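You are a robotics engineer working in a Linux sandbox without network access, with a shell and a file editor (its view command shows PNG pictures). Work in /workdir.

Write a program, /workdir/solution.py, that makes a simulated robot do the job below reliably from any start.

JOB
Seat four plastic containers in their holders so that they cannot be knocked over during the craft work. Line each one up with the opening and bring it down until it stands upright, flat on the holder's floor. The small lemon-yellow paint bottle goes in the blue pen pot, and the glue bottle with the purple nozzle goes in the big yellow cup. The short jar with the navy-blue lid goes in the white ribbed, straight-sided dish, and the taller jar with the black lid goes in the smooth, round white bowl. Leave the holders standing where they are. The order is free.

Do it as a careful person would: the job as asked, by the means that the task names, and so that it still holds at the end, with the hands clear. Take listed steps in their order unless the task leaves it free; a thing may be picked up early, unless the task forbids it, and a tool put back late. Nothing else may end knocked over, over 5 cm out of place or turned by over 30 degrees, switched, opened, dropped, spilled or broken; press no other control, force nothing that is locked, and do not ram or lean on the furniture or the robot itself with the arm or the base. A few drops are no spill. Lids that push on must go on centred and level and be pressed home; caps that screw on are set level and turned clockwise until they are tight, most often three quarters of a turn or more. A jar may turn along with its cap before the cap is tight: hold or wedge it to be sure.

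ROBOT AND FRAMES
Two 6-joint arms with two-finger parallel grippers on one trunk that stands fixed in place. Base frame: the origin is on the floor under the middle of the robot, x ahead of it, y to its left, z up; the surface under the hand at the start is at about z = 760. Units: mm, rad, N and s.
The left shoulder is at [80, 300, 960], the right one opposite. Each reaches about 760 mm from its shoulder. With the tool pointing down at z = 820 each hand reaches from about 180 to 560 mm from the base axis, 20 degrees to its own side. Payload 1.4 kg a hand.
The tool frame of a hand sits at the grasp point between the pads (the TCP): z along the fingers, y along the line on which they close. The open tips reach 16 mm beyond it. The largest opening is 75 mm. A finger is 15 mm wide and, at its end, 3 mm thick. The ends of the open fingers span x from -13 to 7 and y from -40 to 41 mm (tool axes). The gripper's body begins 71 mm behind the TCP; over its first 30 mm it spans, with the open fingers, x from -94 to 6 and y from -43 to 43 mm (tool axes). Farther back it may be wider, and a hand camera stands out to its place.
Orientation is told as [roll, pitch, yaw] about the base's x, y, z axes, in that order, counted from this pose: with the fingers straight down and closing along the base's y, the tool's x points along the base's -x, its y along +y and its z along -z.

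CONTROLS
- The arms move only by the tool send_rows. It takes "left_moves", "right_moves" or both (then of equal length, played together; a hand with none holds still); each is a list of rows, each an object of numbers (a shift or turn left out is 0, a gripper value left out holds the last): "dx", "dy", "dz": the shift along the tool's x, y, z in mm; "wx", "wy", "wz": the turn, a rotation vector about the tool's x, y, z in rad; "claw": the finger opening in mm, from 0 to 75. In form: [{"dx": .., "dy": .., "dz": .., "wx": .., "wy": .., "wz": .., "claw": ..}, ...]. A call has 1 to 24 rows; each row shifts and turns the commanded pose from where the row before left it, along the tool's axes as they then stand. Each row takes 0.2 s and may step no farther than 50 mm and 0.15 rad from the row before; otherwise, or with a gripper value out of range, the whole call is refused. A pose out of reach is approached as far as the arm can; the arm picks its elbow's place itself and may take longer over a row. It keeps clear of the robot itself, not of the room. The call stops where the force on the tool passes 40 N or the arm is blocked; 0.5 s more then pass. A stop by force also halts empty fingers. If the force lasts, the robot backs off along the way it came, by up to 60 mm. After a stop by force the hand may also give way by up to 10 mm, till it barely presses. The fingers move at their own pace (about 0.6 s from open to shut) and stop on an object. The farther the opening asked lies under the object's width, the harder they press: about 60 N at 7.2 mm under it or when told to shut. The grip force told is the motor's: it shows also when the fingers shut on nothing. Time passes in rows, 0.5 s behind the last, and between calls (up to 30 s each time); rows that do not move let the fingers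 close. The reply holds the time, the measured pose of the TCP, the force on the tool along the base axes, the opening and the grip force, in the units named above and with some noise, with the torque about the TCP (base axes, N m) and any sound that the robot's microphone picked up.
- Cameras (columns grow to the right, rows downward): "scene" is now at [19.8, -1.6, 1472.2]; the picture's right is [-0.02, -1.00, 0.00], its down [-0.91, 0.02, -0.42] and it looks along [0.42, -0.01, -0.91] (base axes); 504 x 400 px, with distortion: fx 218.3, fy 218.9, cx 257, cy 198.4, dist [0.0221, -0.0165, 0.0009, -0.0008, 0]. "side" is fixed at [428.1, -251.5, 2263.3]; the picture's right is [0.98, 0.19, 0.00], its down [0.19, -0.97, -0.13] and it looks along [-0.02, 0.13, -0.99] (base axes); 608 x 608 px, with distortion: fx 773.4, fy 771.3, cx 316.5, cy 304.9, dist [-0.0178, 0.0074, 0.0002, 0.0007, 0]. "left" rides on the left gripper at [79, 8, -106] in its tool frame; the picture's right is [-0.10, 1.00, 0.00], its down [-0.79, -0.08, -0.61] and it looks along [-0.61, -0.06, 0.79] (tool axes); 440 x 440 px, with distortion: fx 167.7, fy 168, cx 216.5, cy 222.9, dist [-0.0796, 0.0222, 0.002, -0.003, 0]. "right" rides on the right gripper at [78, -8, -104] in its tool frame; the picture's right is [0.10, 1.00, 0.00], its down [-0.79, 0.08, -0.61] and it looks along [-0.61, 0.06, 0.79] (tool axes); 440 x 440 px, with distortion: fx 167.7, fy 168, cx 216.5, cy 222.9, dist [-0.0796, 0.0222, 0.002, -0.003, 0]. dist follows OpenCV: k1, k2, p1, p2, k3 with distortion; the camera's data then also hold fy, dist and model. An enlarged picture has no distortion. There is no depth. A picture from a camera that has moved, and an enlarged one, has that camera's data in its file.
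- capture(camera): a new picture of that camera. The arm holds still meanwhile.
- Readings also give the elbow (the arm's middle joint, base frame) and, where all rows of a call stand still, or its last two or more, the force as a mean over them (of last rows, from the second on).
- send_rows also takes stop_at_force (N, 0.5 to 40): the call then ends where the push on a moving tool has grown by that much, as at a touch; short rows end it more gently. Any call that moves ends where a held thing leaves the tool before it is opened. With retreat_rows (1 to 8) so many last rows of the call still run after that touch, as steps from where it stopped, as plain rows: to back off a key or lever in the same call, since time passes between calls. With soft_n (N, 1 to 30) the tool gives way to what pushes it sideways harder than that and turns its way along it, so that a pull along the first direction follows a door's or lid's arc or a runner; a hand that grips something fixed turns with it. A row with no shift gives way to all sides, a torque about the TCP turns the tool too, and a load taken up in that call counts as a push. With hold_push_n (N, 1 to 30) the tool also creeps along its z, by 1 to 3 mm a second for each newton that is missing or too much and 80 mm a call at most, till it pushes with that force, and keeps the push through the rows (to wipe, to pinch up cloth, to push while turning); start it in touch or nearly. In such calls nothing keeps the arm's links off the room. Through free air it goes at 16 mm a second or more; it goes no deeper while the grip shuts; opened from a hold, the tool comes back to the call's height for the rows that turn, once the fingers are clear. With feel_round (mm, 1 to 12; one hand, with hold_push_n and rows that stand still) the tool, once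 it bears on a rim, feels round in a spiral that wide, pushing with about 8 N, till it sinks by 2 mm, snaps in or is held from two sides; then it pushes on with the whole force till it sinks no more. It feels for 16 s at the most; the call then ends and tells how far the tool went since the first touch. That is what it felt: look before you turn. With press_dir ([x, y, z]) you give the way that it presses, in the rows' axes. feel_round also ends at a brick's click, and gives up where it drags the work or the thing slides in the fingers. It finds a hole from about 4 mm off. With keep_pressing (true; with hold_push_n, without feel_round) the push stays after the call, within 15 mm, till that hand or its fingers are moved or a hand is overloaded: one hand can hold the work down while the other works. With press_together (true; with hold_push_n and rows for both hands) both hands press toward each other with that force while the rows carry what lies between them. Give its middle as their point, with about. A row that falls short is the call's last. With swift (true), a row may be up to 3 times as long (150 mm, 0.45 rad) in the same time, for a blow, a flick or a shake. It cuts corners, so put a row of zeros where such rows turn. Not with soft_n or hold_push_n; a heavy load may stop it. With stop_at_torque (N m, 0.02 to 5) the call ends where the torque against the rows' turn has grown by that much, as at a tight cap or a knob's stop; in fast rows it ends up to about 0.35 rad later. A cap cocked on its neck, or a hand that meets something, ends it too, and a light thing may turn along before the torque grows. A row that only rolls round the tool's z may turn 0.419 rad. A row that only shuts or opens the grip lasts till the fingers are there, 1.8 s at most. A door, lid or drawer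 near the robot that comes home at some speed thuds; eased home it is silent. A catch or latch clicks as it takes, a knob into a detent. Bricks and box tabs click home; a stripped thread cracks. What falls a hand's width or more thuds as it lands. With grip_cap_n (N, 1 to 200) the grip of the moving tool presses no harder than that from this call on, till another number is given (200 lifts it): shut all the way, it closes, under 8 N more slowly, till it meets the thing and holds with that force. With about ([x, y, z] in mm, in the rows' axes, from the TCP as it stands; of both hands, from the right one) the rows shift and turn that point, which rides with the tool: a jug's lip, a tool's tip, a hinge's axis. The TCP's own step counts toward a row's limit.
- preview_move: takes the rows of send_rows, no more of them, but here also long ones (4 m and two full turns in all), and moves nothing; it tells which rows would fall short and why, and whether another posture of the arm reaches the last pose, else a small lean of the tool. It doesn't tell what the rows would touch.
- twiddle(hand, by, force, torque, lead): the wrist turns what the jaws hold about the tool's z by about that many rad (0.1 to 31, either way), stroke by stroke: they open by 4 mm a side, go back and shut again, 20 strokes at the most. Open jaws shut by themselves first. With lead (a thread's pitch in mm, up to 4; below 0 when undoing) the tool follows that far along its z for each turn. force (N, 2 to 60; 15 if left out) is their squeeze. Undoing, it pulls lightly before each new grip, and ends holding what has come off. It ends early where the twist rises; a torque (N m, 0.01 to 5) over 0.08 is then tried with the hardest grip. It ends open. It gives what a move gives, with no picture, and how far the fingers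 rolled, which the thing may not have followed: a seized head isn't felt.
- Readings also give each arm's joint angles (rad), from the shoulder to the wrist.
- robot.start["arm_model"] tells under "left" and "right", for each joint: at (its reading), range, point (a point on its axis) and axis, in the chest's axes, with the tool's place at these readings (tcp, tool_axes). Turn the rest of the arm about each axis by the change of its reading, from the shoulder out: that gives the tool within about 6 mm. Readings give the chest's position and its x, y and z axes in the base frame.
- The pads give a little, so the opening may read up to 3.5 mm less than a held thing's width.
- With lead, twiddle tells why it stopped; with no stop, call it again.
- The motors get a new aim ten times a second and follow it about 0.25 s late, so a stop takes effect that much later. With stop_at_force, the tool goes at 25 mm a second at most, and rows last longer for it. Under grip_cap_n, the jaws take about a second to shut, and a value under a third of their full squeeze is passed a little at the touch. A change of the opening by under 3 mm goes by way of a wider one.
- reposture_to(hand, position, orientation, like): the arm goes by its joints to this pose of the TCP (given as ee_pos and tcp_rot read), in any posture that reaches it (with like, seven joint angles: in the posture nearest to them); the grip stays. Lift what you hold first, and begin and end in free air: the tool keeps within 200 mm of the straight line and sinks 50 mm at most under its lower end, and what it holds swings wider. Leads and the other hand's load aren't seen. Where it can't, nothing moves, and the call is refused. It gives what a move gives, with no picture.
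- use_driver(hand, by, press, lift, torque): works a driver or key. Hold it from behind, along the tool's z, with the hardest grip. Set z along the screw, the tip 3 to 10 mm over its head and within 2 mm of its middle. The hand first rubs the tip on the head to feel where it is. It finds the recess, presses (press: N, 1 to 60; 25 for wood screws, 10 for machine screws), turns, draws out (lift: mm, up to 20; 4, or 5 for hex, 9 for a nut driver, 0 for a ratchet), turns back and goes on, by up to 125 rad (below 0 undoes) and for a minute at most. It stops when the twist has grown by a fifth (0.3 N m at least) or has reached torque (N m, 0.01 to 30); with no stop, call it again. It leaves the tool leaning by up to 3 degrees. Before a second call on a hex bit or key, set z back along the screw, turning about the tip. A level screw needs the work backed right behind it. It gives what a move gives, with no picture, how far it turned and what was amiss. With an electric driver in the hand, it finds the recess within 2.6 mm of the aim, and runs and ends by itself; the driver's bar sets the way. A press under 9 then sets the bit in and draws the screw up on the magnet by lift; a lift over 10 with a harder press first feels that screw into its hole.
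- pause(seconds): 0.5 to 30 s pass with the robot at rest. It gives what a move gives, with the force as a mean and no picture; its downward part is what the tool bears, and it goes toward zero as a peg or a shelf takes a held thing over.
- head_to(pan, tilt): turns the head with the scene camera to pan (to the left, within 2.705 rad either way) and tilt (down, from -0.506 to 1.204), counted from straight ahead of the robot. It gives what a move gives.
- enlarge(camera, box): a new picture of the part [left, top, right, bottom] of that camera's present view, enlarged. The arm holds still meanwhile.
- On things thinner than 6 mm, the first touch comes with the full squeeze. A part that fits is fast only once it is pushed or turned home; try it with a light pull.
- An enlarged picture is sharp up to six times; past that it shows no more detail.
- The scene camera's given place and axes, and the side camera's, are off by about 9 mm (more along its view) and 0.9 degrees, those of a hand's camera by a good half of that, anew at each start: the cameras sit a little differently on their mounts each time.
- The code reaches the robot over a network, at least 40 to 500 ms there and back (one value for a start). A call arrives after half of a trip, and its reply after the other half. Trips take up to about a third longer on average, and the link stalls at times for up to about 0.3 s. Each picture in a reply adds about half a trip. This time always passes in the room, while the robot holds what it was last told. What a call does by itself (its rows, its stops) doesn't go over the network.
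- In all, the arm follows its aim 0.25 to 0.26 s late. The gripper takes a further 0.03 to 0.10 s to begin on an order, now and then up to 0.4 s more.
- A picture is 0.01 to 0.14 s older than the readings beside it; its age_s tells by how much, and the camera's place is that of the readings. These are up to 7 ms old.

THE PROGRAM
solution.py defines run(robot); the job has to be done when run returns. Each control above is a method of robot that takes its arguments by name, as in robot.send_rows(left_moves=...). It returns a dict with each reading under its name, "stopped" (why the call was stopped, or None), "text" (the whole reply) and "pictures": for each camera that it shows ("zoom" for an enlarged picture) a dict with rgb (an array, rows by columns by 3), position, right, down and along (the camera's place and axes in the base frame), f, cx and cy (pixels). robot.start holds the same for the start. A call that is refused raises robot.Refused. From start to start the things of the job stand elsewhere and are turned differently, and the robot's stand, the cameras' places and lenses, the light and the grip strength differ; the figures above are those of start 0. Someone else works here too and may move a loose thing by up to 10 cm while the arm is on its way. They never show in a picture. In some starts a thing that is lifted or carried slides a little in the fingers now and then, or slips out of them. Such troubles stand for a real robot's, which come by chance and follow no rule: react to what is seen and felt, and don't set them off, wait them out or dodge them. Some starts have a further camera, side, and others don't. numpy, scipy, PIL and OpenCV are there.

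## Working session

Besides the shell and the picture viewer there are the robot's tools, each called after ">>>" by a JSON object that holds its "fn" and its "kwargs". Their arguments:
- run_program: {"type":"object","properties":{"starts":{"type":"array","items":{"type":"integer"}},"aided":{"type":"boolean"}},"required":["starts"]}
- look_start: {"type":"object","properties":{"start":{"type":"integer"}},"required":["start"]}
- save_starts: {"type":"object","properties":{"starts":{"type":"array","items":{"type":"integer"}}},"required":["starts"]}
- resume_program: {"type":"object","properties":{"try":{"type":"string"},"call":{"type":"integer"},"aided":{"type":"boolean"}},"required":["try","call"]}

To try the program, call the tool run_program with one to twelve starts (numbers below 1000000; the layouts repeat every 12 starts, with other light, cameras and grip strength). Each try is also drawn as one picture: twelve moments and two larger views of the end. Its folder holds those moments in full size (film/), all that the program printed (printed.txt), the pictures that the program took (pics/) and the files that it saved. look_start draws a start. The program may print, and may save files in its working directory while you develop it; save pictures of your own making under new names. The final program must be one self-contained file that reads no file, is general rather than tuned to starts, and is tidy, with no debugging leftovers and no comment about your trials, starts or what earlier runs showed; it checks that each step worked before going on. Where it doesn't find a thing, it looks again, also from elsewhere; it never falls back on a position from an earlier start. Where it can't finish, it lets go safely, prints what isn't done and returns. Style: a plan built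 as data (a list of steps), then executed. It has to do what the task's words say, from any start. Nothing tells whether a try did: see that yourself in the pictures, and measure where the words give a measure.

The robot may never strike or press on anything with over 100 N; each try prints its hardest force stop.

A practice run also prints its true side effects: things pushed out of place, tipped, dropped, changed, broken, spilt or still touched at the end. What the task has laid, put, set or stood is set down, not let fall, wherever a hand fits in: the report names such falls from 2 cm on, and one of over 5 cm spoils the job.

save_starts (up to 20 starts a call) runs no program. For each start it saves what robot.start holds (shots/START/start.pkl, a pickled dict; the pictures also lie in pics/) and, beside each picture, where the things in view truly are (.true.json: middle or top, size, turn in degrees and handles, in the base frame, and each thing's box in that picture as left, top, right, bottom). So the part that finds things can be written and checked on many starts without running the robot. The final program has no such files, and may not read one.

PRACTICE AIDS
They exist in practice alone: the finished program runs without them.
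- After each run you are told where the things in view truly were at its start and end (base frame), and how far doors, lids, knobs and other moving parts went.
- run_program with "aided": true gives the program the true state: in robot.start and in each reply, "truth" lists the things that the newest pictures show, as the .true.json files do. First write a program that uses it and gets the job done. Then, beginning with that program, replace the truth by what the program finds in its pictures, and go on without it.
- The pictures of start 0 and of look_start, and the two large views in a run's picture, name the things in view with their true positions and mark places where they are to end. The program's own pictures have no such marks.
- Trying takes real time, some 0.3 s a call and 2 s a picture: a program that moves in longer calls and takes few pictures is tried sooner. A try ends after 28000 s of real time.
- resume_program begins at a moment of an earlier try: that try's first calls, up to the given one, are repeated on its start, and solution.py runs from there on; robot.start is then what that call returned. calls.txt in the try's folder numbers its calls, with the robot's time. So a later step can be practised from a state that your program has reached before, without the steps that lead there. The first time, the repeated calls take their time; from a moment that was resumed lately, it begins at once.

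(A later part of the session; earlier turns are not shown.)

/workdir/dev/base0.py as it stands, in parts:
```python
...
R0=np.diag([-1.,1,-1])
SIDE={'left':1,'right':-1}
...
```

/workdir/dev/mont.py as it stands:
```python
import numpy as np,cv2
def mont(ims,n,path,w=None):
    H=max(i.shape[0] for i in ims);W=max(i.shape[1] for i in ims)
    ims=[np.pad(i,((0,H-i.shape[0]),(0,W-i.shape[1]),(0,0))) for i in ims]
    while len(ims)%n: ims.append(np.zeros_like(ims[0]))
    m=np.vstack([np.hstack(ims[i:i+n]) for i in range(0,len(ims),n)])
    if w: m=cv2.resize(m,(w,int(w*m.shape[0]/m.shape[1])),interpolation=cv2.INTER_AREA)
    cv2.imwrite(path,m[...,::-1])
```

View /workdir/v/a.png

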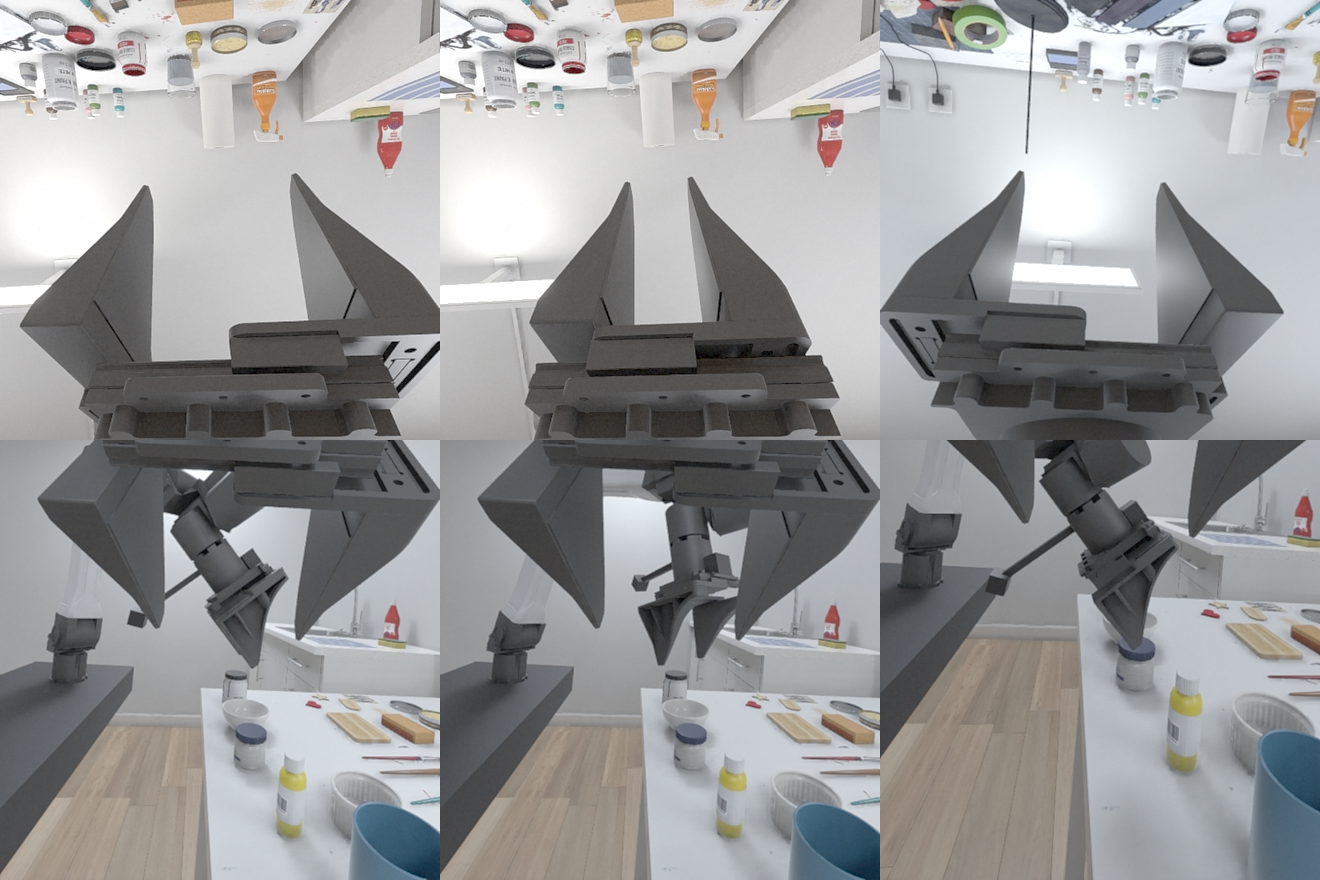

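```bash
cd /workdir/dev; cat > fing.py <<'E'
from base0 import *
import cv2
from scipy.ndimage import map_coordinates
np.set_printoptions(precision=1,suppress=True,linewidth=200)
L=pickle.load(open('../runs/004_start9/log.pkl','rb'))
for h in SIDE:
    S=[l for l in L if l['tag']=='fingers' and l['cam']==h][:4]
    res={}
    for l in S:
        st=l['state'];p=l['pic'];R=Rot.from_euler('xyz',st[h+'_tcp_rot']).as_matrix()@R0
        C=R.T@(p['position']-st[h+'_ee_pos']);A=R.T@np.array([p['right'],p['down'],p['along']]).T
        g=p['rgb'].mean(2)
        for phi in np.r_[np.arange(29,36,.25),np.arange(36,64,2.)]:
            a=np.radians(phi); t=np.linspace(-1,1,2001)
            D=np.c_[-np.sin(a)+0*t,t,np.cos(a)+0*t]@A
            v=map_coordinates(g,[p['cy']+p['f']*D[:,1]/D[:,2],p['cx']+p['f']*D[:,0]/D[:,2]],order=1,mode='nearest')
            i0=np.argmin(abs(t+C[1]/135)); 
            w=v[i0-40:i0+41]; i0=i0-40+int(np.mean(np.nonzero(w>w.max()*.85)[0]))
            for s in(-1,1):
                vv=v[i0::s];tt=t[i0::s];gr=np.gradient(vv)
                k=np.nonzero(vv<65)[0]
                if len(k)==0: continue
                k0=np.argmin(gr[:k[0]+5]); k1=max(k[-1]-5,0)+np.argmax(gr[max(k[-1]-5,0):k[-1]+10])
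                res.setdefault((s,0,phi),[]).append((st[h+'_opening'],tt[k0]))
                if k[-1]<len(vv)-10: res.setdefault((s,1,phi),[]).append((st[h+'_opening'],tt[k1]))
    print(h,C,A.ravel()*1000)
    for s in(-1,1):
      for e in(0,1):
        out=[]
        for (s_,e_,phi),d in sorted(res.items()):
            if (s_,e_)!=(s,e) or len(d)<3: continue
            d=np.array(d);m,c=np.polyfit(d[:,0],d[:,1],1);rho=s/2/m;a=np.radians(phi)
            out.append((phi,C[0]-rho*np.sin(a),s*(C[1]+c*rho),C[2]+rho*np.cos(a)))
        out=[o for i,o in enumerate(out) if i in(0,2) or o[0]%4==0 or o[0]==34]
        print(s,'inner' if e==0 else 'outer',' '.join('%.1f:(%.1f %.1f %.1f)'%o for o in out))
E
python3 fing.py
```

```text
left [  79.     7.2 -105.5] [ -98.6 -786.8 -609.4  995.1  -77.4  -61.1    0.9 -612.4  790.6]
-1 inner 31.2:(6.7 -2.4 13.6) 31.8:(5.4 -3.5 13.3) 32.0:(4.3 -3.4 14.0) 34.0:(-1.8 -3.2 14.3) 36.0:(-5.6 -3.3 10.9) 40.0:(-13.4 -3.1 4.5) 44.0:(-20.0 -3.0 -3.0) 48.0:(-25.3 -2.6 -11.6) 52.0:(-31.3 -2.4 -19.3) 56.0:(-38.0 -1.7 -26.6) 60.0:(-47.0 -0.9 -32.8)
-1 outer 31.2:(8.6 -1.1 10.4) 31.8:(8.7 -0.9 8.1) 32.0:(8.0 -0.2 8.0) 34.0:(6.2 2.1 2.3) 36.0:(7.5 2.6 -7.1) 40.0:(7.6 6.7 -20.4) 44.0:(8.0 11.2 -32.0) 48.0:(7.2 15.8 -40.9) 52.0:(6.8 19.7 -49.1) 56.0:(7.9 21.7 -57.6) 60.0:(5.4 22.8 -63.0)
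1 inner 29.2:(3711.3 -4182.6 -6591.6) 29.8:(3767.8 -4212.3 -6559.6) 32.0:(4.1 3.9 14.3) 34.0:(-1.3 3.6 13.5) 36.0:(-6.8 3.6 12.6) 40.0:(-13.1 3.5 4.2) 44.0:(-25.9 6.3 3.1) 48.0:(-26.2 3.9 -10.8) 52.0:(-31.9 4.1 -18.9) 56.0:(-38.8 4.5 -26.1) 60.0:(-46.8 5.0 -32.9)
1 outer 29.2:(6126.7 -7078.3 -10904.5) 29.8:(2806.2 -3168.7 -4877.1) 32.0:(6.5 7.0 10.4) 34.0:(6.5 8.4 2.0) 36.0:(6.6 9.6 -5.9) 40.0:(6.5 13.0 -19.1) 44.0:(6.3 17.7 -30.3) 48.0:(6.6 21.5 -40.3) 52.0:(6.0 25.1 -48.5) 56.0:(5.0 27.4 -55.6) 60.0:(4.8 27.5 -62.7)
right [  80.1   -7.9 -105.9] [  96.9 -786.6 -609.8  995.3   77.1   58.7    0.9 -612.6  790.4]
-1 inner 30.8:(6.1 -0.1 18.4) 31.2:(5.1 -0.1 17.5) 32.0:(1.7 0.0 19.4) 34.0:(-3.5 -0.1 17.9) 36.0:(-7.4 0.1 14.4) 40.0:(-14.0 -0.1 6.2) 44.0:(-20.9 0.2 -1.3) 48.0:(-99.1 7.2 55.4) 52.0:(-35.6 1.4 -15.6) 56.0:(-40.7 1.4 -24.5) 60.0:(2555.6 148.8 -1535.2)
-1 outer 30.8:(7.0 2.8 16.9) 31.2:(7.1 3.3 14.4) 32.0:(6.3 4.1 12.2) 34.0:(6.5 5.6 3.2) 36.0:(6.4 7.0 -4.6) 40.0:(7.1 11.6 -19.0) 44.0:(7.3 16.3 -30.6) 48.0:(6.8 20.6 -39.9) 52.0:(6.3 23.6 -48.3) 56.0:(4.4 25.0 -54.9) 60.0:(4.8 24.7 -62.5)
1 inner 30.8:(5.1 0.6 20.1) 31.2:(3.7 0.3 19.9) 32.0:(1.9 0.1 19.2) 34.0:(-5.0 0.5 20.2) 36.0:(-7.9 0.1 15.1) 40.0:(-14.7 0.2 7.0) 44.0:(-21.0 0.2 -1.3) 48.0:(7.7 2.6 -40.8) 52.0:(-96.3 12.4 31.9) 56.0:(-63.7 11.6 -9.0) 60.0:(-43.7 -11.3 -34.5)
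1 outer 30.8:(7.3 2.7 16.4) 31.2:(7.9 3.1 12.9) 32.0:(6.3 4.2 12.2) 34.0:(6.2 5.8 3.6) 36.0:(6.3 7.2 -4.5) 40.0:(7.7 11.5 -19.7) 44.0:(7.5 16.1 -30.8) 48.0:(8.1 20.1 -41.1) 52.0:(7.6 24.0 -49.3) 56.0:(7.6 24.6 -57.1) 60.0:(-66.0 62.6 -21.6)
```

```bash
cd /workdir/dev; cat > p0_head.py <<'E'
"""Seat four containers in their holders.

The head camera maps the table. A hand then takes each container by its lid or cap,
with the tool leaning outward so that the hand's camera sees the work from the side.
Outline models of the things are fitted to that camera's pictures; they tell where the
hand truly is, how the container hangs in the fingers and where the holder stands.
Lengths are in mm, angles in rad, and poses are 4 x 4 matrices.
"""
from dataclasses import dataclass

import cv2
import numpy as np
from scipy.spatial.transform import Rotation

TABLE_Z = 760.0
UP = np.array([0.0, 0.0, 1.0])


# ---------------------------------------------------------------- poses

def pose(position=(0.0, 0.0, 0.0), axes=np.eye(3)):
    result = np.eye(4)
    result[:3, :3], result[:3, 3] = axes, position
    return result


def turn(vector):
    return cv2.Rodrigues(np.array(vector, float))[0]


def turn_between(start, end):
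    """The rotation vector, in the axes of start, that leads to the axes of end."""
    return Rotation.from_matrix(start[:3, :3].T @ end[:3, :3]).as_rotvec()


def nudge(step, pivot=(0.0, 0.0, 0.0)):
    """A shift by step[:3] with a turn by step[3:] about the pivot."""
    axes = turn(step[3:])
    return pose(np.add(step[:3], pivot) - axes @ pivot, axes)


def shifted(frame, by):
    return pose(by) @ frame


def inverse(frame):
    return pose(-frame[:3, :3].T @ frame[:3, 3], frame[:3, :3].T)


def apply(frame, points):
    return np.asarray(points) @ frame[:3, :3].T + frame[:3, 3]


def lean(frame):
    """The angle between a thing's axis and the vertical."""
    return float(np.arccos(np.clip(frame[2, 2], -1.0, 1.0)))


def apart(one, other):
    """The distance between two poses as seen from above."""
    return float(np.linalg.norm(one[:2, 3] - other[:2, 3]))


def unit(vectors):
    return vectors / (np.linalg.norm(vectors, axis=-1, keepdims=True) + 1e-12)


def along(corners, spacing):
    """Evenly spaced points on a chain of straight lines, and the lines' directions there."""
    corners = np.asarray(corners, float)
    legs = np.diff(corners, axis=0)
    ends = np.r_[0.0, np.cumsum(np.linalg.norm(legs, axis=1))]
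    count = max(2, int(ends[-1] / spacing))
    run = (np.arange(count) + 0.5) * ends[-1] / count
    leg = np.searchsorted(ends, run) - 1
    directions = unit(legs)[leg]
    return corners[leg] + directions * (run - ends[leg])[:, None], directions


E
cat > p1_shapes.py <<'E'
# ---------------------------------------------------------------- the things

@dataclass(eq=False)
class Shape:
    """A thing's form about its own z axis, with the origin in the middle of its foot."""
    name: str
    outline: tuple          # (radius, height) up the outside
    rings: tuple            # (radius, height) of the circles that show as edges
    colours: tuple          # (colour, from height, to height)
    slimness: tuple = ((1.0, 0.0),)     # (depth / width, height), for an oval body
    bore: float = 0.0       # a holder's inner radius at the rim
    floor: float = 0.0      # the height at which a container stands in a holder
    grip_height: float = 0.0
    grip_width: float = 0.0

    @property
    def height(self):
        return self.outline[-1][1]

    @property
    def radius(self):
        return max(radius for radius, _ in self.outline)

    @property
    def oval(self):
        return len(self.slimness) > 1

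    def radius_at(self, z):
        radii, heights = zip(*self.outline)
        return np.interp(z, heights, radii)

    def slimness_at(self, z):
        ratios, heights = zip(*self.slimness)
        return np.interp(z, heights, ratios)

    def point(self, radius, z, angle):
        x, y = radius * np.cos(angle), radius * self.slimness_at(z) * np.sin(angle)
        return np.stack(np.broadcast_arrays(x, y, z), axis=-1)

    def edges(self, eye, spacing):
        """Points on the edges that are seen from the eye, and the edges' directions."""
        levels, slopes = along(self.outline, spacing)
        angles = np.linspace(0.0, 2 * np.pi, 73)
        skin = self.point(levels[:, :1], levels[:, 1:], angles)
        higher = levels + 0.01 * slopes
        upward = unit(self.point(higher[:, :1], higher[:, 1:], angles) - skin)
        around = unit(self.point(levels[:, :1], levels[:, 1:], angles + 0.001) - skin)
        facing = np.sum(np.cross(around, upward) * (eye - skin), axis=-1)
        i, j = np.nonzero(facing[:, :-1] * facing[:, 1:] < 0)
        share = (facing[i, j] / (facing[i, j] - facing[i, j + 1]))[:, None]
        points = [skin[i, j] * (1 - share) + skin[i, j + 1] * share]
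        directions = [upward[i, j] * (1 - share) + upward[i, j + 1] * share]
        for radius, z in self.rings:
            angles = np.linspace(0.0, 2 * np.pi, int(2 * np.pi * radius / spacing) + 2)[1:]
            points.append(self.point(radius, z, angles))
            directions.append(unit(self.point(radius, z, angles + 0.001) - points[-1]))
        points, directions = np.vstack(points), np.vstack(directions)
        seen = ~self.hides(points, eye, margin=-0.6)
        return points[seen], directions[seen]

    def patch(self, eye, low, high):
        """Points spread over the surface between two heights, as far as the eye sees it."""
        section = [(self.radius_at(z), z) for z in np.linspace(low, min(high, self.height), 8)]
        if high >= self.height:
            section.append((0.0, self.height))
        levels, _ = along(section, (high - low + self.radius) / 120)
        points = self.point(levels[:, 0], levels[:, 1], 2.4 * np.arange(len(levels)))
        return points[~self.hides(points, eye, margin=-0.3)] * [0.92, 0.92, 1.0]

    def hides(self, points, eye, margin):
        """Which of the points this thing, grown by the margin, hides from the eye."""
        rays = unit(eye - points)
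        middle, size = UP * self.height / 2, np.hypot(self.height / 2, self.radius) + 3.0
        nearest = np.sum((middle - points) * rays, axis=1)
        near = np.linalg.norm(points + rays * nearest[:, None] - middle, axis=1) < size
        near &= nearest > -size
        starts, rays, nearest = points[near], rays[near], nearest[near]
        first = np.maximum(nearest - size, 0.0)
        last = np.minimum(nearest + size, np.linalg.norm(eye - starts, axis=1))
        runs = first[:, None] + (last - first)[:, None] * np.linspace(0.1, 1.0, 40) ** 2
        x, y, z = np.moveaxis(starts[:, None] + rays[:, None] * runs[..., None], -1, 0)
        inside = np.hypot(x, y / self.slimness_at(z)) < self.radius_at(z) + margin
        inside &= (z > -margin) & (z < self.height + margin)
        blocked = inside.any(axis=1)
        if self.bore:
            rise = (self.height - starts[:, 2]) / np.maximum(rays[:, 2], 1e-6)
            exits = np.linalg.norm((starts + rays * rise[:, None])[:, :2], axis=1)
            within = np.linalg.norm(starts[:, :2], axis=1) < self.radius_at(starts[:, 2]) - 1.0
            blocked &= ~(within & (exits < self.bore - margin))
        hidden = np.zeros(len(points), bool)
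        hidden[near] = blocked
        return hidden

    def distance(self, points):
        """How far the points are from the thing's hull."""
        z = np.clip(points[..., 2], 0.0, self.height)
        outward = np.maximum(np.linalg.norm(points[..., :2], axis=-1) - self.radius_at(z), 0.0)
        return np.hypot(outward, points[..., 2] - z)


E
cat > p2_things.py <<'E'
PAINT_BOTTLE = Shape(
    "lemon-yellow paint bottle",
    outline=((16.0, 0.0), (17.5, 3.0), (17.5, 68.0), (16.0, 73.5), (11.0, 78.5), (12.8, 79.0), (12.8, 96.0)),
    rings=((16.0, 0.0), (17.5, 14.0), (17.5, 58.0), (12.8, 79.0), (12.8, 96.0)),
    colours=(("yellow", 2, 12), ("white", 18, 54), ("yellow", 60, 76), ("white", 81, 96)),
    grip_height=94.0, grip_width=25.5)
GLUE_BOTTLE = Shape(
    "glue bottle",
    outline=((31.0, 0.0), (33.0, 4.0), (33.0, 100.0), (30.0, 113.0), (22.0, 126.0), (13.0, 134.5), (15.5, 135.0), (15.5, 149.0), (6.5, 154.0), (3.3, 175.0)),
    rings=((31.0, 0.0), (15.5, 135.0), (15.5, 149.0), (3.3, 175.0)),
    colours=(("white", 108, 130), ("purple", 136, 175)),
    slimness=((0.64, 100.0), (0.66, 113.0), (0.75, 126.0), (1.0, 134.0)),
    grip_height=150.0, grip_width=31.0)
SHORT_JAR = Shape(
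    "jar with the navy-blue lid",
    outline=((26.5, 0.0), (28.5, 3.0), (28.5, 40.0), (25.0, 46.5), (28.3, 47.0), (28.3, 59.0)),
    rings=((26.5, 0.0), (28.3, 47.0), (28.3, 59.0)),
    colours=(("white", 2, 40), ("navy", 49, 59)),
    grip_height=56.0, grip_width=57.0)
TALL_JAR = Shape(
    "jar with the black lid",
    outline=((32.0, 0.0), (34.0, 3.0), (34.0, 70.0), (29.0, 78.5), (31.7, 79.0), (31.7, 91.0)),
    rings=((32.0, 0.0), (31.7, 79.0), (31.7, 91.0)),
    colours=(("white", 2, 70), ("black", 81, 91)),
    grip_height=90.0, grip_width=63.5)
PEN_POT = Shape(
    "blue pen pot",
    outline=((38.0, 0.0), (39.0, 3.0), (39.0, 98.0)),
    rings=((38.0, 0.0), (39.0, 98.0), (36.0, 98.0)),
    colours=(("blue", 15, 98),), bore=36.0, floor=7.0)
YELLOW_CUP = Shape(
    "yellow cup",
    outline=((37.0, 0.0), (39.0, 30.0), (55.0, 148.0), (56.5, 149.0), (56.5, 151.0)),
    rings=((37.0, 0.0), (56.5, 151.0), (53.5, 151.0)),
    colours=(("yellow", 5, 151),), bore=53.5, floor=7.0)
RIBBED_DISH = Shape(
    "ribbed dish",
    outline=((40.0, 0.0), (42.5, 4.0), (43.5, 38.0), (45.0, 42.0), (44.5, 46.0)),
    rings=((40.0, 0.0), (44.5, 46.0), (40.0, 46.0)),
    colours=(("white", 10, 46),), bore=40.0, floor=11.0)
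ROUND_BOWL = Shape(
    "round bowl",
    outline=((23.0, 0.0), (25.0, 5.0), (38.0, 14.0), (48.0, 27.0), (53.0, 40.0), (54.5, 50.0)),
    rings=((54.5, 50.0), (51.5, 50.0), (22.0, 7.0)),
    colours=(("white", 30, 50),), bore=51.5, floor=11.0)
THINGS = (PAINT_BOTTLE, GLUE_BOTTLE, SHORT_JAR, TALL_JAR, PEN_POT, YELLOW_CUP, RIBBED_DISH, ROUND_BOWL)


E
cat > p3_vision.py <<'E'
# ---------------------------------------------------------------- pictures

def ramp(values, zero, one):
    return np.clip((values - zero) / (one - zero), 0.0, 1.0)


def sample(image, pixels):
    """The image's values at a two-dimensional array of pixel positions."""
    return cv2.remap(image, pixels.astype(np.float32), None, cv2.INTER_LINEAR)


class Picture:
    """An undistorted picture with its maps of edges and colours."""
    WAYS = 8
    COLOURS = ("yellow", "blue", "purple", "navy", "black", "white")

    def __init__(self, shot):
        self.f, self.centre = shot["f"], np.array([shot["cx"], shot["cy"]])
        axes = np.array([shot["right"], shot["down"], shot["along"]]).T
        self.camera = pose(shot["position"], Rotation.from_matrix(axes).as_matrix())
        self.rgb = self.balanced(cv2.GaussianBlur(shot["rgb"].astype(np.float32), (0, 0), 0.8))
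        self.slope_x = cv2.Sobel(self.rgb, -1, 1, 0, scale=1 / 8)
        self.slope_y = cv2.Sobel(self.rgb, -1, 0, 1, scale=1 / 8)
        self.grain = 0.008 + 2.5 * float(np.percentile(np.linalg.norm(self.slope_x, axis=2), 30))
        self.free = np.zeros(self.rgb.shape[:2], np.uint8)
        self.free[3:-3, 3:-3] = 1
        self.maps = {}

    @staticmethod
    def balanced(rgb):
        """The picture scaled so that the white table reads one in each channel."""
        pixels = rgb[::4, ::4].reshape(-1, 3) + 1.0
        white = np.ones(3, np.float32)
        for tint in (0.3, 0.12):
            relative = pixels / white
            pale = pixels[relative.min(axis=1) > (1 - tint) * relative.max(axis=1)]
            if len(pale):
                brightness = pale.sum(axis=1)
                white = np.median(pale[brightness >= np.median(brightness)], axis=0)
        return rgb / white

    def project(self, points):
        return self.centre + self.f * points[..., :2] / np.maximum(points[..., 2:], 1.0)

    def index(self, points):
        """The rows and columns of points given in the camera's frame."""
        pixels = np.rint(self.project(points)).astype(int)
        rows, columns = self.free.shape
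        return np.clip(pixels[..., 1], 0, rows - 1), np.clip(pixels[..., 0], 0, columns - 1)

    def shows(self, points):
        return (self.free[self.index(points)] > 0) & (points[..., 2] > 30.0)

    def normals(self, points, directions):
        tangents = unit(self.project(points + 0.1 * directions) - self.project(points))
        return tangents[:, ::-1] * [-1.0, 1.0]

    @staticmethod
    def contrast(slope_x, slope_y, normal_x, normal_y):
        """The strength of an edge with the given normal."""
        across = np.linalg.norm(slope_x * normal_x + slope_y * normal_y, axis=-1)
        lengthwise = np.linalg.norm(slope_y * normal_x - slope_x * normal_y, axis=-1)
        return across, np.maximum(across - 1.5 * lengthwise, 0.0)

    def belief(self, contrast):
        return contrast ** 2 / (contrast ** 2 + self.grain ** 2)

    def colour_maps(self):
        red, green, blue = np.moveaxis(cv2.GaussianBlur(self.rgb, (0, 0), 1.0) + 0.02, -1, 0)
        most = np.maximum(np.maximum(red, green), blue)
        tint = 1 - np.minimum(np.minimum(red, green), blue) / most
        return [ramp(blue / green, 0.72, 0.55) * ramp(green / red, 0.55, 0.68) * ramp(green / red, 1.2, 1.05),
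                ramp(red / blue, 0.75, 0.6) * ramp(green / red, 1.2, 1.4),
                ramp(green / blue, 0.75, 0.62) * ramp(green / red, 0.95, 0.82),
                ramp(green / blue, 0.92, 0.8) * ramp(abs(green / red - 1.1), 0.35, 0.2) * ramp(red, 0.6, 0.45),
                ramp(most, 0.5, 0.36) * ramp(tint, 0.3, 0.18),
                ramp(most, 0.28, 0.42) * ramp(tint, 0.26, 0.16)]

    def evidence(self, blur):
        """A stack of maps: one for each way that an edge may run, then one for each colour."""
        if not self.maps:
            angles = np.arange(self.WAYS, dtype=np.float32) * np.pi / self.WAYS
            edges = [self.belief(self.contrast(self.slope_x, self.slope_y, np.cos(a), np.sin(a))[1])
                     for a in angles]
            self.maps[0] = np.array(edges + self.colour_maps(), np.float32) * self.free
        if blur not in self.maps:
            disc = cv2.getStructuringElement(cv2.MORPH_ELLIPSE, (blur | 1, blur | 1))
            layers = [cv2.dilate(layer, disc) for layer in self.maps[0][:self.WAYS]]
            clutter = cv2.GaussianBlur(np.mean(layers, axis=0), (0, 0), 2 + blur)
            layers = [layer - 0.6 * clutter for layer in layers] + list(self.maps[0][self.WAYS:])
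            self.maps[blur] = np.array([cv2.GaussianBlur(layer, (0, 0), blur / 2) * self.free
                                        for layer in layers])
        return self.maps[blur]

    def nearest_edges(self, pixels, normals, reach):
        """How far along each normal the likeliest edge lies, and how clear it is."""
        steps = np.arange(-reach - 0.5, reach + 0.75, 0.5)
        line = pixels[:, None] + normals[:, None] * steps[:, None]
        beside = (normals[:, ::-1] * [-1.5, 1.5])[:, None]
        slopes = [sum(sample(slope, line + side * beside) for side in (-1, 0, 1)) / 3
                  for slope in (self.slope_x, self.slope_y)]
        strength, contrast = self.contrast(*slopes, normals[:, :1, None], normals[:, 1:, None])
        before, here, after = strength[:, :-2], strength[:, 1:-1], strength[:, 2:]
        clear = self.belief(contrast[:, 1:-1]) * (here >= before) * (here > after)
        merit = clear * here ** 0.3 * np.exp(-(steps[1:-1] / reach) ** 2)
        best = np.arange(len(pixels)), merit.argmax(axis=1)
        bend = np.maximum(2 * here[best] - before[best] - after[best], 1e-6)
        fraction = np.clip((after[best] - before[best]) / (2 * bend), -0.5, 0.5)
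        return steps[1:-1][best[1]] + 0.5 * fraction, clear[best]


# ---------------------------------------------------------------- fitting outlines
# A scene is a dict of shapes with their poses in a camera's frame.

def in_sight(picture, scene, shape, points):
    """Which points of a shape are in the picture and not behind another shape."""
    points = apply(scene[shape], points)
    seen = picture.shows(points)
    for other, frame in scene.items():
        if other is not shape and seen.any():
            back = inverse(frame)
            seen[seen] = ~other.hides(apply(back, points[seen]), back[:3, 3], margin=1.5)
    return seen


def visible_edges(picture, scene, shape, pixels_apart):
    eye = inverse(scene[shape])[:3, 3]
    spacing = pixels_apart * np.linalg.norm(eye - UP * shape.height / 2) / picture.f
    points, directions = shape.edges(eye, max(spacing, 1.0))
    seen = in_sight(picture, scene, shape, points)
    return points[seen], directions[seen]


class Template:
    """What some shapes of a scene should look like: points, each with its map and weight."""

    def __init__(self, picture, scene, shapes):
        self.picture = picture
        points, layers, weights = [np.zeros((0, 3))], [np.zeros(0, int)], [np.zeros(0)]
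        for shape in shapes:
            frame = scene[shape]
            edge, directions = visible_edges(picture, scene, shape, 6)
            edge = apply(frame, edge)
            normals = picture.normals(edge, directions @ frame[:3, :3].T)
            ways = np.rint(np.arctan2(normals[:, 1], normals[:, 0]) * picture.WAYS / np.pi)
            points.append(edge)
            layers.append(ways.astype(int) % picture.WAYS)
            weights.append(np.ones(len(edge)))
            for colour, low, high in shape.colours:
                patch = shape.patch(inverse(frame)[:3, 3], low, high)[::2]
                patch = patch[in_sight(picture, scene, shape, patch)]
                share = 0.15 if colour == "white" else 0.5
                points.append(apply(frame, patch))
                layers.append(np.full(len(patch), picture.WAYS + picture.COLOURS.index(colour)))
                weights.append(np.full(len(patch), share * len(edge) / max(len(patch), 10)))
        self.points, self.layers = np.vstack(points).astype(np.float32), np.concatenate(layers)
        self.weights = np.concatenate(weights) / (np.concatenate(weights).sum() + 1e-9)

    def scores(self, moves, blur):
        """How well the template matches after each move (poses in the camera's frame)."""
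        moves = moves.astype(np.float32)
        points = self.points @ moves[:, :3, :3].transpose(0, 2, 1) + moves[:, None, :3, 3]
        return self.picture.evidence(blur)[(self.layers, *self.picture.index(points))] @ self.weights

    def search(self, about, spread):
        """The best matching step (see nudge) in the frame about, with the given spread."""
        random = np.random.default_rng(0)
        steps = random.normal(size=(2000, 6)) * random.uniform(0.2, 1.4, (2000, 1))
        for blur, jitter in ((16, 0.35), (8, 0.25), (8, 0.15), (4, 0.1), (4, 0.06), (2, 0.03), (2, 0.0)):
            moves = np.tile(np.eye(4), (len(steps), 1, 1))
            moves[:, :3, :3] = Rotation.from_rotvec(steps[:, 3:] * spread[3:]).as_matrix()
            moves[:, :3, 3] = steps[:, :3] * spread[:3]
            scores = self.scores(about @ moves @ inverse(about), blur) - 0.002 * np.sum(steps ** 2, axis=1)
            best = steps[np.argsort(-scores)[:30]]
            scatter = random.normal(size=(600, 6)) * random.uniform(0.2, 1.4, (600, 1))
            steps = np.vstack([best, np.tile(best, (20, 1)) + jitter * scatter])
        return steps[0] * spread


@dataclass
class Fit:
    values: np.ndarray      # the fitted parameters
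    doubt: np.ndarray       # their standard errors
    support: dict           # for each shape in view, the share of its outline that was found


def fit(picture, scene_of, spread, start=None, reaches=(5, 4, 3, 2, 2)):
    """Adjust the parameters of scene_of, expected within spread of zero, to the picture's edges."""
    spread = np.asarray(spread, float)
    values = np.zeros(len(spread)) if start is None else np.asarray(start) / spread
    for reach in reaches:
        scene = scene_of(values * spread)
        varied = [scene_of((values + step) * spread) for step in 0.001 * np.eye(len(spread))]
        found = {}
        for shape, frame in scene.items():
            points, directions = visible_edges(picture, scene, shape, 3)
            if len(points) >= 15:
                pixels = picture.project(apply(frame, points))
                normals = picture.normals(apply(frame, points), directions @ frame[:3, :3].T)
                moved = np.array([picture.project(apply(other[shape], points)) for other in varied])
                rates = np.sum((moved - pixels) * normals, axis=-1).T / 0.001
                found[shape] = (rates, *picture.nearest_edges(pixels, normals, reach))
        if not found:
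            return Fit(values * spread, spread, {})
        rates, offsets, clear = (np.concatenate(part) for part in zip(*found.values()))
        step = np.zeros(len(spread))
        for _ in range(6):
            misses = (offsets - rates @ step) / (0.6 * reach)
            weighted = rates.T * clear / (1 + misses ** 2) ** 2
            stiffness = weighted @ rates + np.eye(len(spread))
            step = np.linalg.solve(stiffness, weighted @ offsets - values)
        values = values + step
    support = {shape: float(np.mean(clear * np.exp(-(offsets - rates @ step) ** 2 / 2)))
               for shape, (rates, offsets, clear) in found.items()}
    return Fit(values * spread, np.sqrt(np.diag(np.linalg.inv(stiffness))) * spread, support)


E
cat > tools.py <<'E'
import pickle,sys,time,glob,os
import numpy as np
from mont import mont
np.set_printoptions(precision=1,suppress=True,linewidth=200)
HERE=os.path.dirname(os.path.abspath(__file__))
for f in sorted(glob.glob(HERE+'/p[0-9]*.py')): exec(compile(open(f).read(),f,'exec'))
NAMES=dict(zip(['paint bottle','glue bottle','blue paint jar','black paint jar','pen pot','yellow cup','mixing dish','bead bowl'],THINGS))
SHORT=dict(zip(THINGS,['pnt','glu','sjar','tjar','pot','cup','dish','bowl']))
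def true_map(truth): return {s:pose([*truth[n]['centre'][:2],760],turn([0,0,np.radians(truth[n]['yaw'])])) for n,s in NAMES.items()}
def draw(rgb,pic,scene,k=2,col=(0,255,0)):
    im=cv2.resize(rgb,None,fx=k,fy=k,interpolation=cv2.INTER_CUBIC)
    for s,F in scene.items():
        P,_=visible_edges(pic,scene,s,4)
        for u in pic.project(apply(F,P)):
            x,y=np.rint((u+.5)*k-.5).astype(int); im[y:y+1+(k>1),x:x+1+(k>1)]=col
    return im
E
cat > t1.py <<'E'
from tools import *
out=[];ims=[]
for run in ['003_start3','003_start6']:
  L=pickle.load(open(f'../runs/{run}/log.pkl','rb'))
  for l in L:
    if l['tag'] not in NAMES: continue
    t0=time.time()
    pic=Picture(l['pic']);M=true_map(l['truth']);h=l['cam']
    if h=='scene': tool=pic.camera; sp=np.r_[[7]*3,[.012]*3]
    else:
        tool=pose(l['state'][h+'_ee_pos'],Rotation.from_euler('xyz',l['state'][h+'_tcp_rot']).as_matrix()@np.diag([-1,1,-1.])); sp=np.r_[[8]*3,[.05]*3]
        for s in(-1,1):
            P=np.array([(7,0,17),(7,3,17),(-5,0,17),(-47,0,-33),(7,25,-55),(7,25,-65),(-47,0,-65)])+[0,37.5,0]
            u=pic.project(apply(inverse(pic.camera)@tool,P*[1,s,1])).astype(np.int32);hull=cv2.convexHull(u)
            cv2.fillConvexPoly(pic.free,hull,0);cv2.polylines(pic.free,[hull],True,0,16)
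    about=inverse(pic.camera)@tool
    so=lambda x:{s:about@nudge(x[:6])@inverse(tool)@F for s,F in M.items()}
    x=Template(pic,so(np.zeros(6)),THINGS).search(about,sp)
    F=fit(pic,so,sp,x)
    if run[-1]=='3' and h!='scene' or min(F.support.values())<0.3: print(h,SHORT[NAMES[l['tag']]],F.values[:3],np.degrees(F.values[3:]),' '.join('%s %.2f'%(SHORT[s],v) for s,v in F.support.items()),'%.1fs'%(time.time()-t0))
    out.append((l['pic'],pic.free,so(F.values),F.support))
    if h!='scene': ims.append(draw(l['pic']['rgb'],pic,so(F.values),1)[::-1,::-1])
pickle.dump([(a,b,{SHORT[s]:v for s,v in c.items()},{SHORT[s]:v for s,v in d.items()}) for a,b,c,d in out],open('fits.pkl','wb'))
mont(ims[2:24:3],4,'../v/a.png')
E
python3 t1.py
```

```text
right pnt [-5.8  4.5  5.3] [-0.2  0.1  0.9] pnt 0.57 sjar 0.71 tjar 0.78 pot 0.77 dish 0.60 bowl 0.72 0.8s
right pnt [-5.2  4.9  4.6] [-0.1  0.   1. ] pnt 0.57 sjar 0.75 tjar 0.71 pot 0.79 dish 0.64 bowl 0.69 0.8s
right pnt [-5.2  5.7  4.6] [-0.1 -0.1  1. ] pnt 0.56 sjar 0.70 tjar 0.72 pot 0.73 dish 0.65 bowl 0.69 0.9s
right pot [-4.4  4.6  7.5] [0.2 0.4 0.8] glu 0.32 pot 0.67 dish 0.59 0.6s
right pot [-3.8  4.8  4.8] [ 0.3 -0.   0.6] glu 0.26 pot 0.77 dish 0.62 0.7s
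right pot [-3.9  5.2  5.2] [0.4 0.1 0.8] glu 0.13 pot 0.69 dish 0.69 0.9s
right glu [-4.5  3.9  4.5] [0.7 0.7 0.9] glu 0.50 pot 0.69 cup 0.61 dish 0.57 0.7s
right glu [-2.9  5.9  3.6] [1.1 0.2 1. ] glu 0.46 pot 0.71 cup 0.56 dish 0.26 0.8s
right glu [-3.1  4.   4.9] [0.6 0.2 0.7] glu 0.42 pot 0.71 cup 0.39 0.7s
right cup [0.1 2.8 7. ] [-0.2 -1.8 -0.3] glu 0.36 pot 0.70 cup 0.63 0.7s
right cup [-1.2  1.4  8.7] [-0.8 -1.6 -0.7] glu 0.51 cup 0.62 0.7s
right cup [-0.3  4.3 10.7] [-0.9 -2.  -1.3] glu 0.44 cup 0.71 0.8s
left sjar [-3.  -0.1  9.8] [1.2 1.  1.4] pnt 0.53 glu 0.53 sjar 0.70 pot 0.69 cup 0.64 dish 0.63 bowl 0.54 1.0s
left sjar [-1.   0.3  8.3] [1.  0.8 1.3] pnt 0.49 glu 0.54 sjar 0.70 pot 0.71 dish 0.66 bowl 0.50 1.0s
left sjar [-0.9  0.4  8.7] [1.1 0.6 1.3] pnt 0.37 glu 0.47 sjar 0.66 pot 0.72 dish 0.69 bowl 0.49 0.9s
left dish [-1.1 -1.   3.9] [0.2 0.1 1.5] pot 0.74 dish 0.67 0.5s
left dish [-0.8  1.4  7.2] [0.9 0.6 1.4] sjar 0.96 pot 0.78 dish 0.59 0.5s
left dish [-1.   0.7  5.7] [-0.2  0.4  0.2] dish 0.58 0.5s
left tjar [-1.4 -1.5 13.1] [1.1 0.9 1.4] tjar 0.74 dish 0.52 bowl 0.58 0.6s
left tjar [-1.6 -4.1 11.5] [0.8 1.  2. ] tjar 0.79 bowl 0.49 0.4s
left tjar [-1.6 -2.8 10. ] [1.  0.9 1.8] tjar 0.72 bowl 0.56 0.4s
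left bowl [-2.2 -1.1 10. ] [1.1 1.  1.6] sjar 0.70 tjar 0.76 pot 0.79 dish 0.63 bowl 0.64 0.5s
left bowl [-0.3 -2.7  7.9] [0.9 1.  1.6] sjar 0.62 tjar 0.68 dish 0.70 bowl 0.63 0.7s
left bowl [-0.2 -1.8  7.9] [1.  0.7 1.6] sjar 0.61 tjar 0.52 dish 0.69 bowl 0.59 0.6s
right cup [ 1.  -0.7  4. ] [ 0.4 -1.9  0.8] glu 0.15 pot 0.59 cup 0.56 0.6s
```

View /workdir/v/a.png

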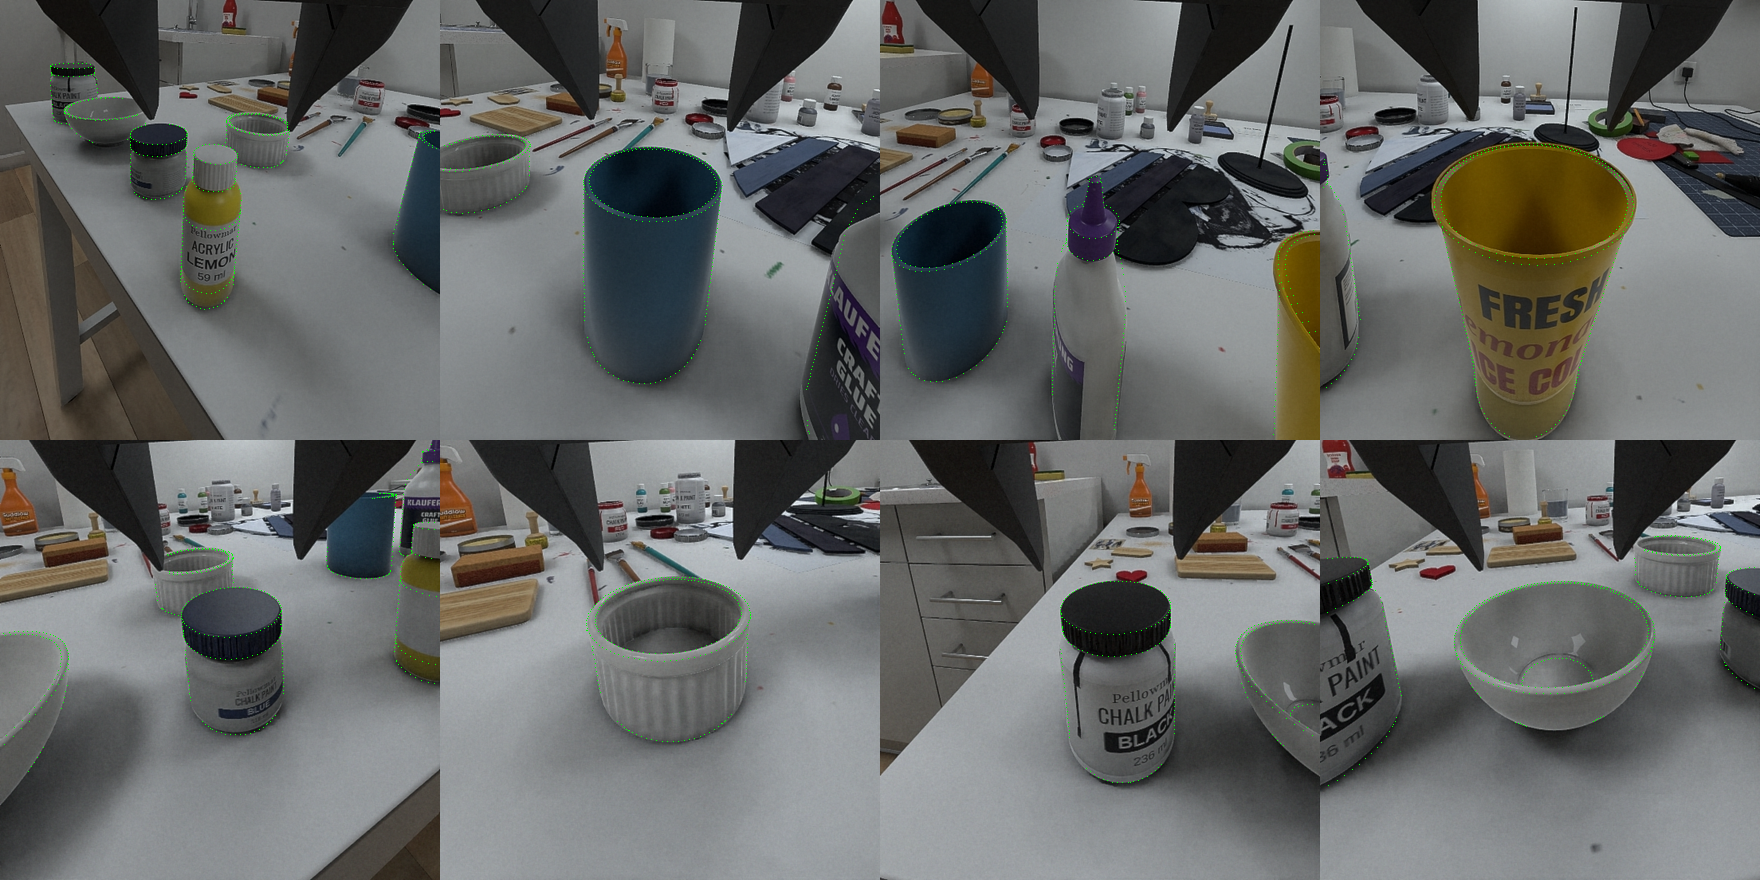

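```bash
cd /workdir/dev; cat > hough.py <<'E'
from tools import *
D=pickle.load(open('fits.pkl','rb'))
acc={}
for shot,free,sc,sup in D:
    pic=Picture(shot);pic.free=free
    for s in THINGS:
        n=SHORT[s]
        if sup.get(n,0)<0.4: continue
        F=sc[n];eye=inverse(F)[:3,3]
        if pic.f/np.linalg.norm(eye)<0.85: continue
        r,z=np.meshgrid(np.arange(0.25,s.radius+5,.25),np.arange(s.height+5,-4,-.25))
        a0=np.arctan2(eye[1],eye[0])
        A=acc.setdefault(n,np.zeros((2,*r.shape,3)))
        for ch,angs in enumerate([a0+np.array([-.9,-.4,0,.4,.9]),a0+np.pi+np.array([-1,-.5,0,.5,1]),[-1,1]]):
            for a in angs:
                if ch<2: P=s.point(r,z,a);T=s.point(r,z,a+.001)-P
                else:
                    k=s.slimness_at(z);b=np.arctan2(eye[1]/k,eye[0])+a*np.arccos(np.clip(r/np.hypot(eye[0],eye[1]/k),0,1));P=s.point(r,z,b);T=UP+0*P
                Pc=apply(F,P);u=pic.project(Pc);t=unit(pic.project(apply(F,P+.1*unit(T)))-u)
                c=pic.contrast(sample(pic.slope_x,u),sample(pic.slope_y,u),-t[...,1:],t[...,:1])[ch<2]
                ok=pic.shows(Pc);A[0,...,ch]+=ok*c/(c+3*pic.grain);A[1,...,ch]+=ok
ims=[]
for s in THINGS:
    A=acc[SHORT[s]];m=A[0]/(A[1]+1e-6);m=(255*np.clip(m/np.percentile(m,99.8,axis=(0,1)),0,1)**2).astype(np.uint8)
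    m=cv2.resize(m,None,fx=1.5,fy=1.5)
    X=lambda r,z:(int((r-.25)*6),int((s.height+5-z)*6))
    for z in range(0,int(s.height)+5,10): cv2.putText(m,str(z),X(1.5,z-.7),0,.35,(255,255,255));cv2.line(m,X(0,z),X(1,z),(255,255,255))
    for p in s.outline: cv2.circle(m,X(*p),1,(255,255,255),-1)
    for p in s.rings: cv2.circle(m,X(*p[:2]),4,(255,255,255))
    ims.append(m)
def col(l):
    W=max(i.shape[1] for i in l);c=np.vstack([np.pad(i,((0,0),(0,W-i.shape[1]),(0,0))) for i in l]);return np.pad(c,((0,1110-c.shape[0]),(0,0),(0,0)))
cv2.imwrite('../v/a.png',np.hstack([col([ims[i] for i in g]) for g in [(0,2),(1,),(3,6),(4,7),(5,)]])[...,::-1])
E
time python3 hough.py
```

```text
real	0m25.698s
user	0m25.629s
sys	0m0.487s
```

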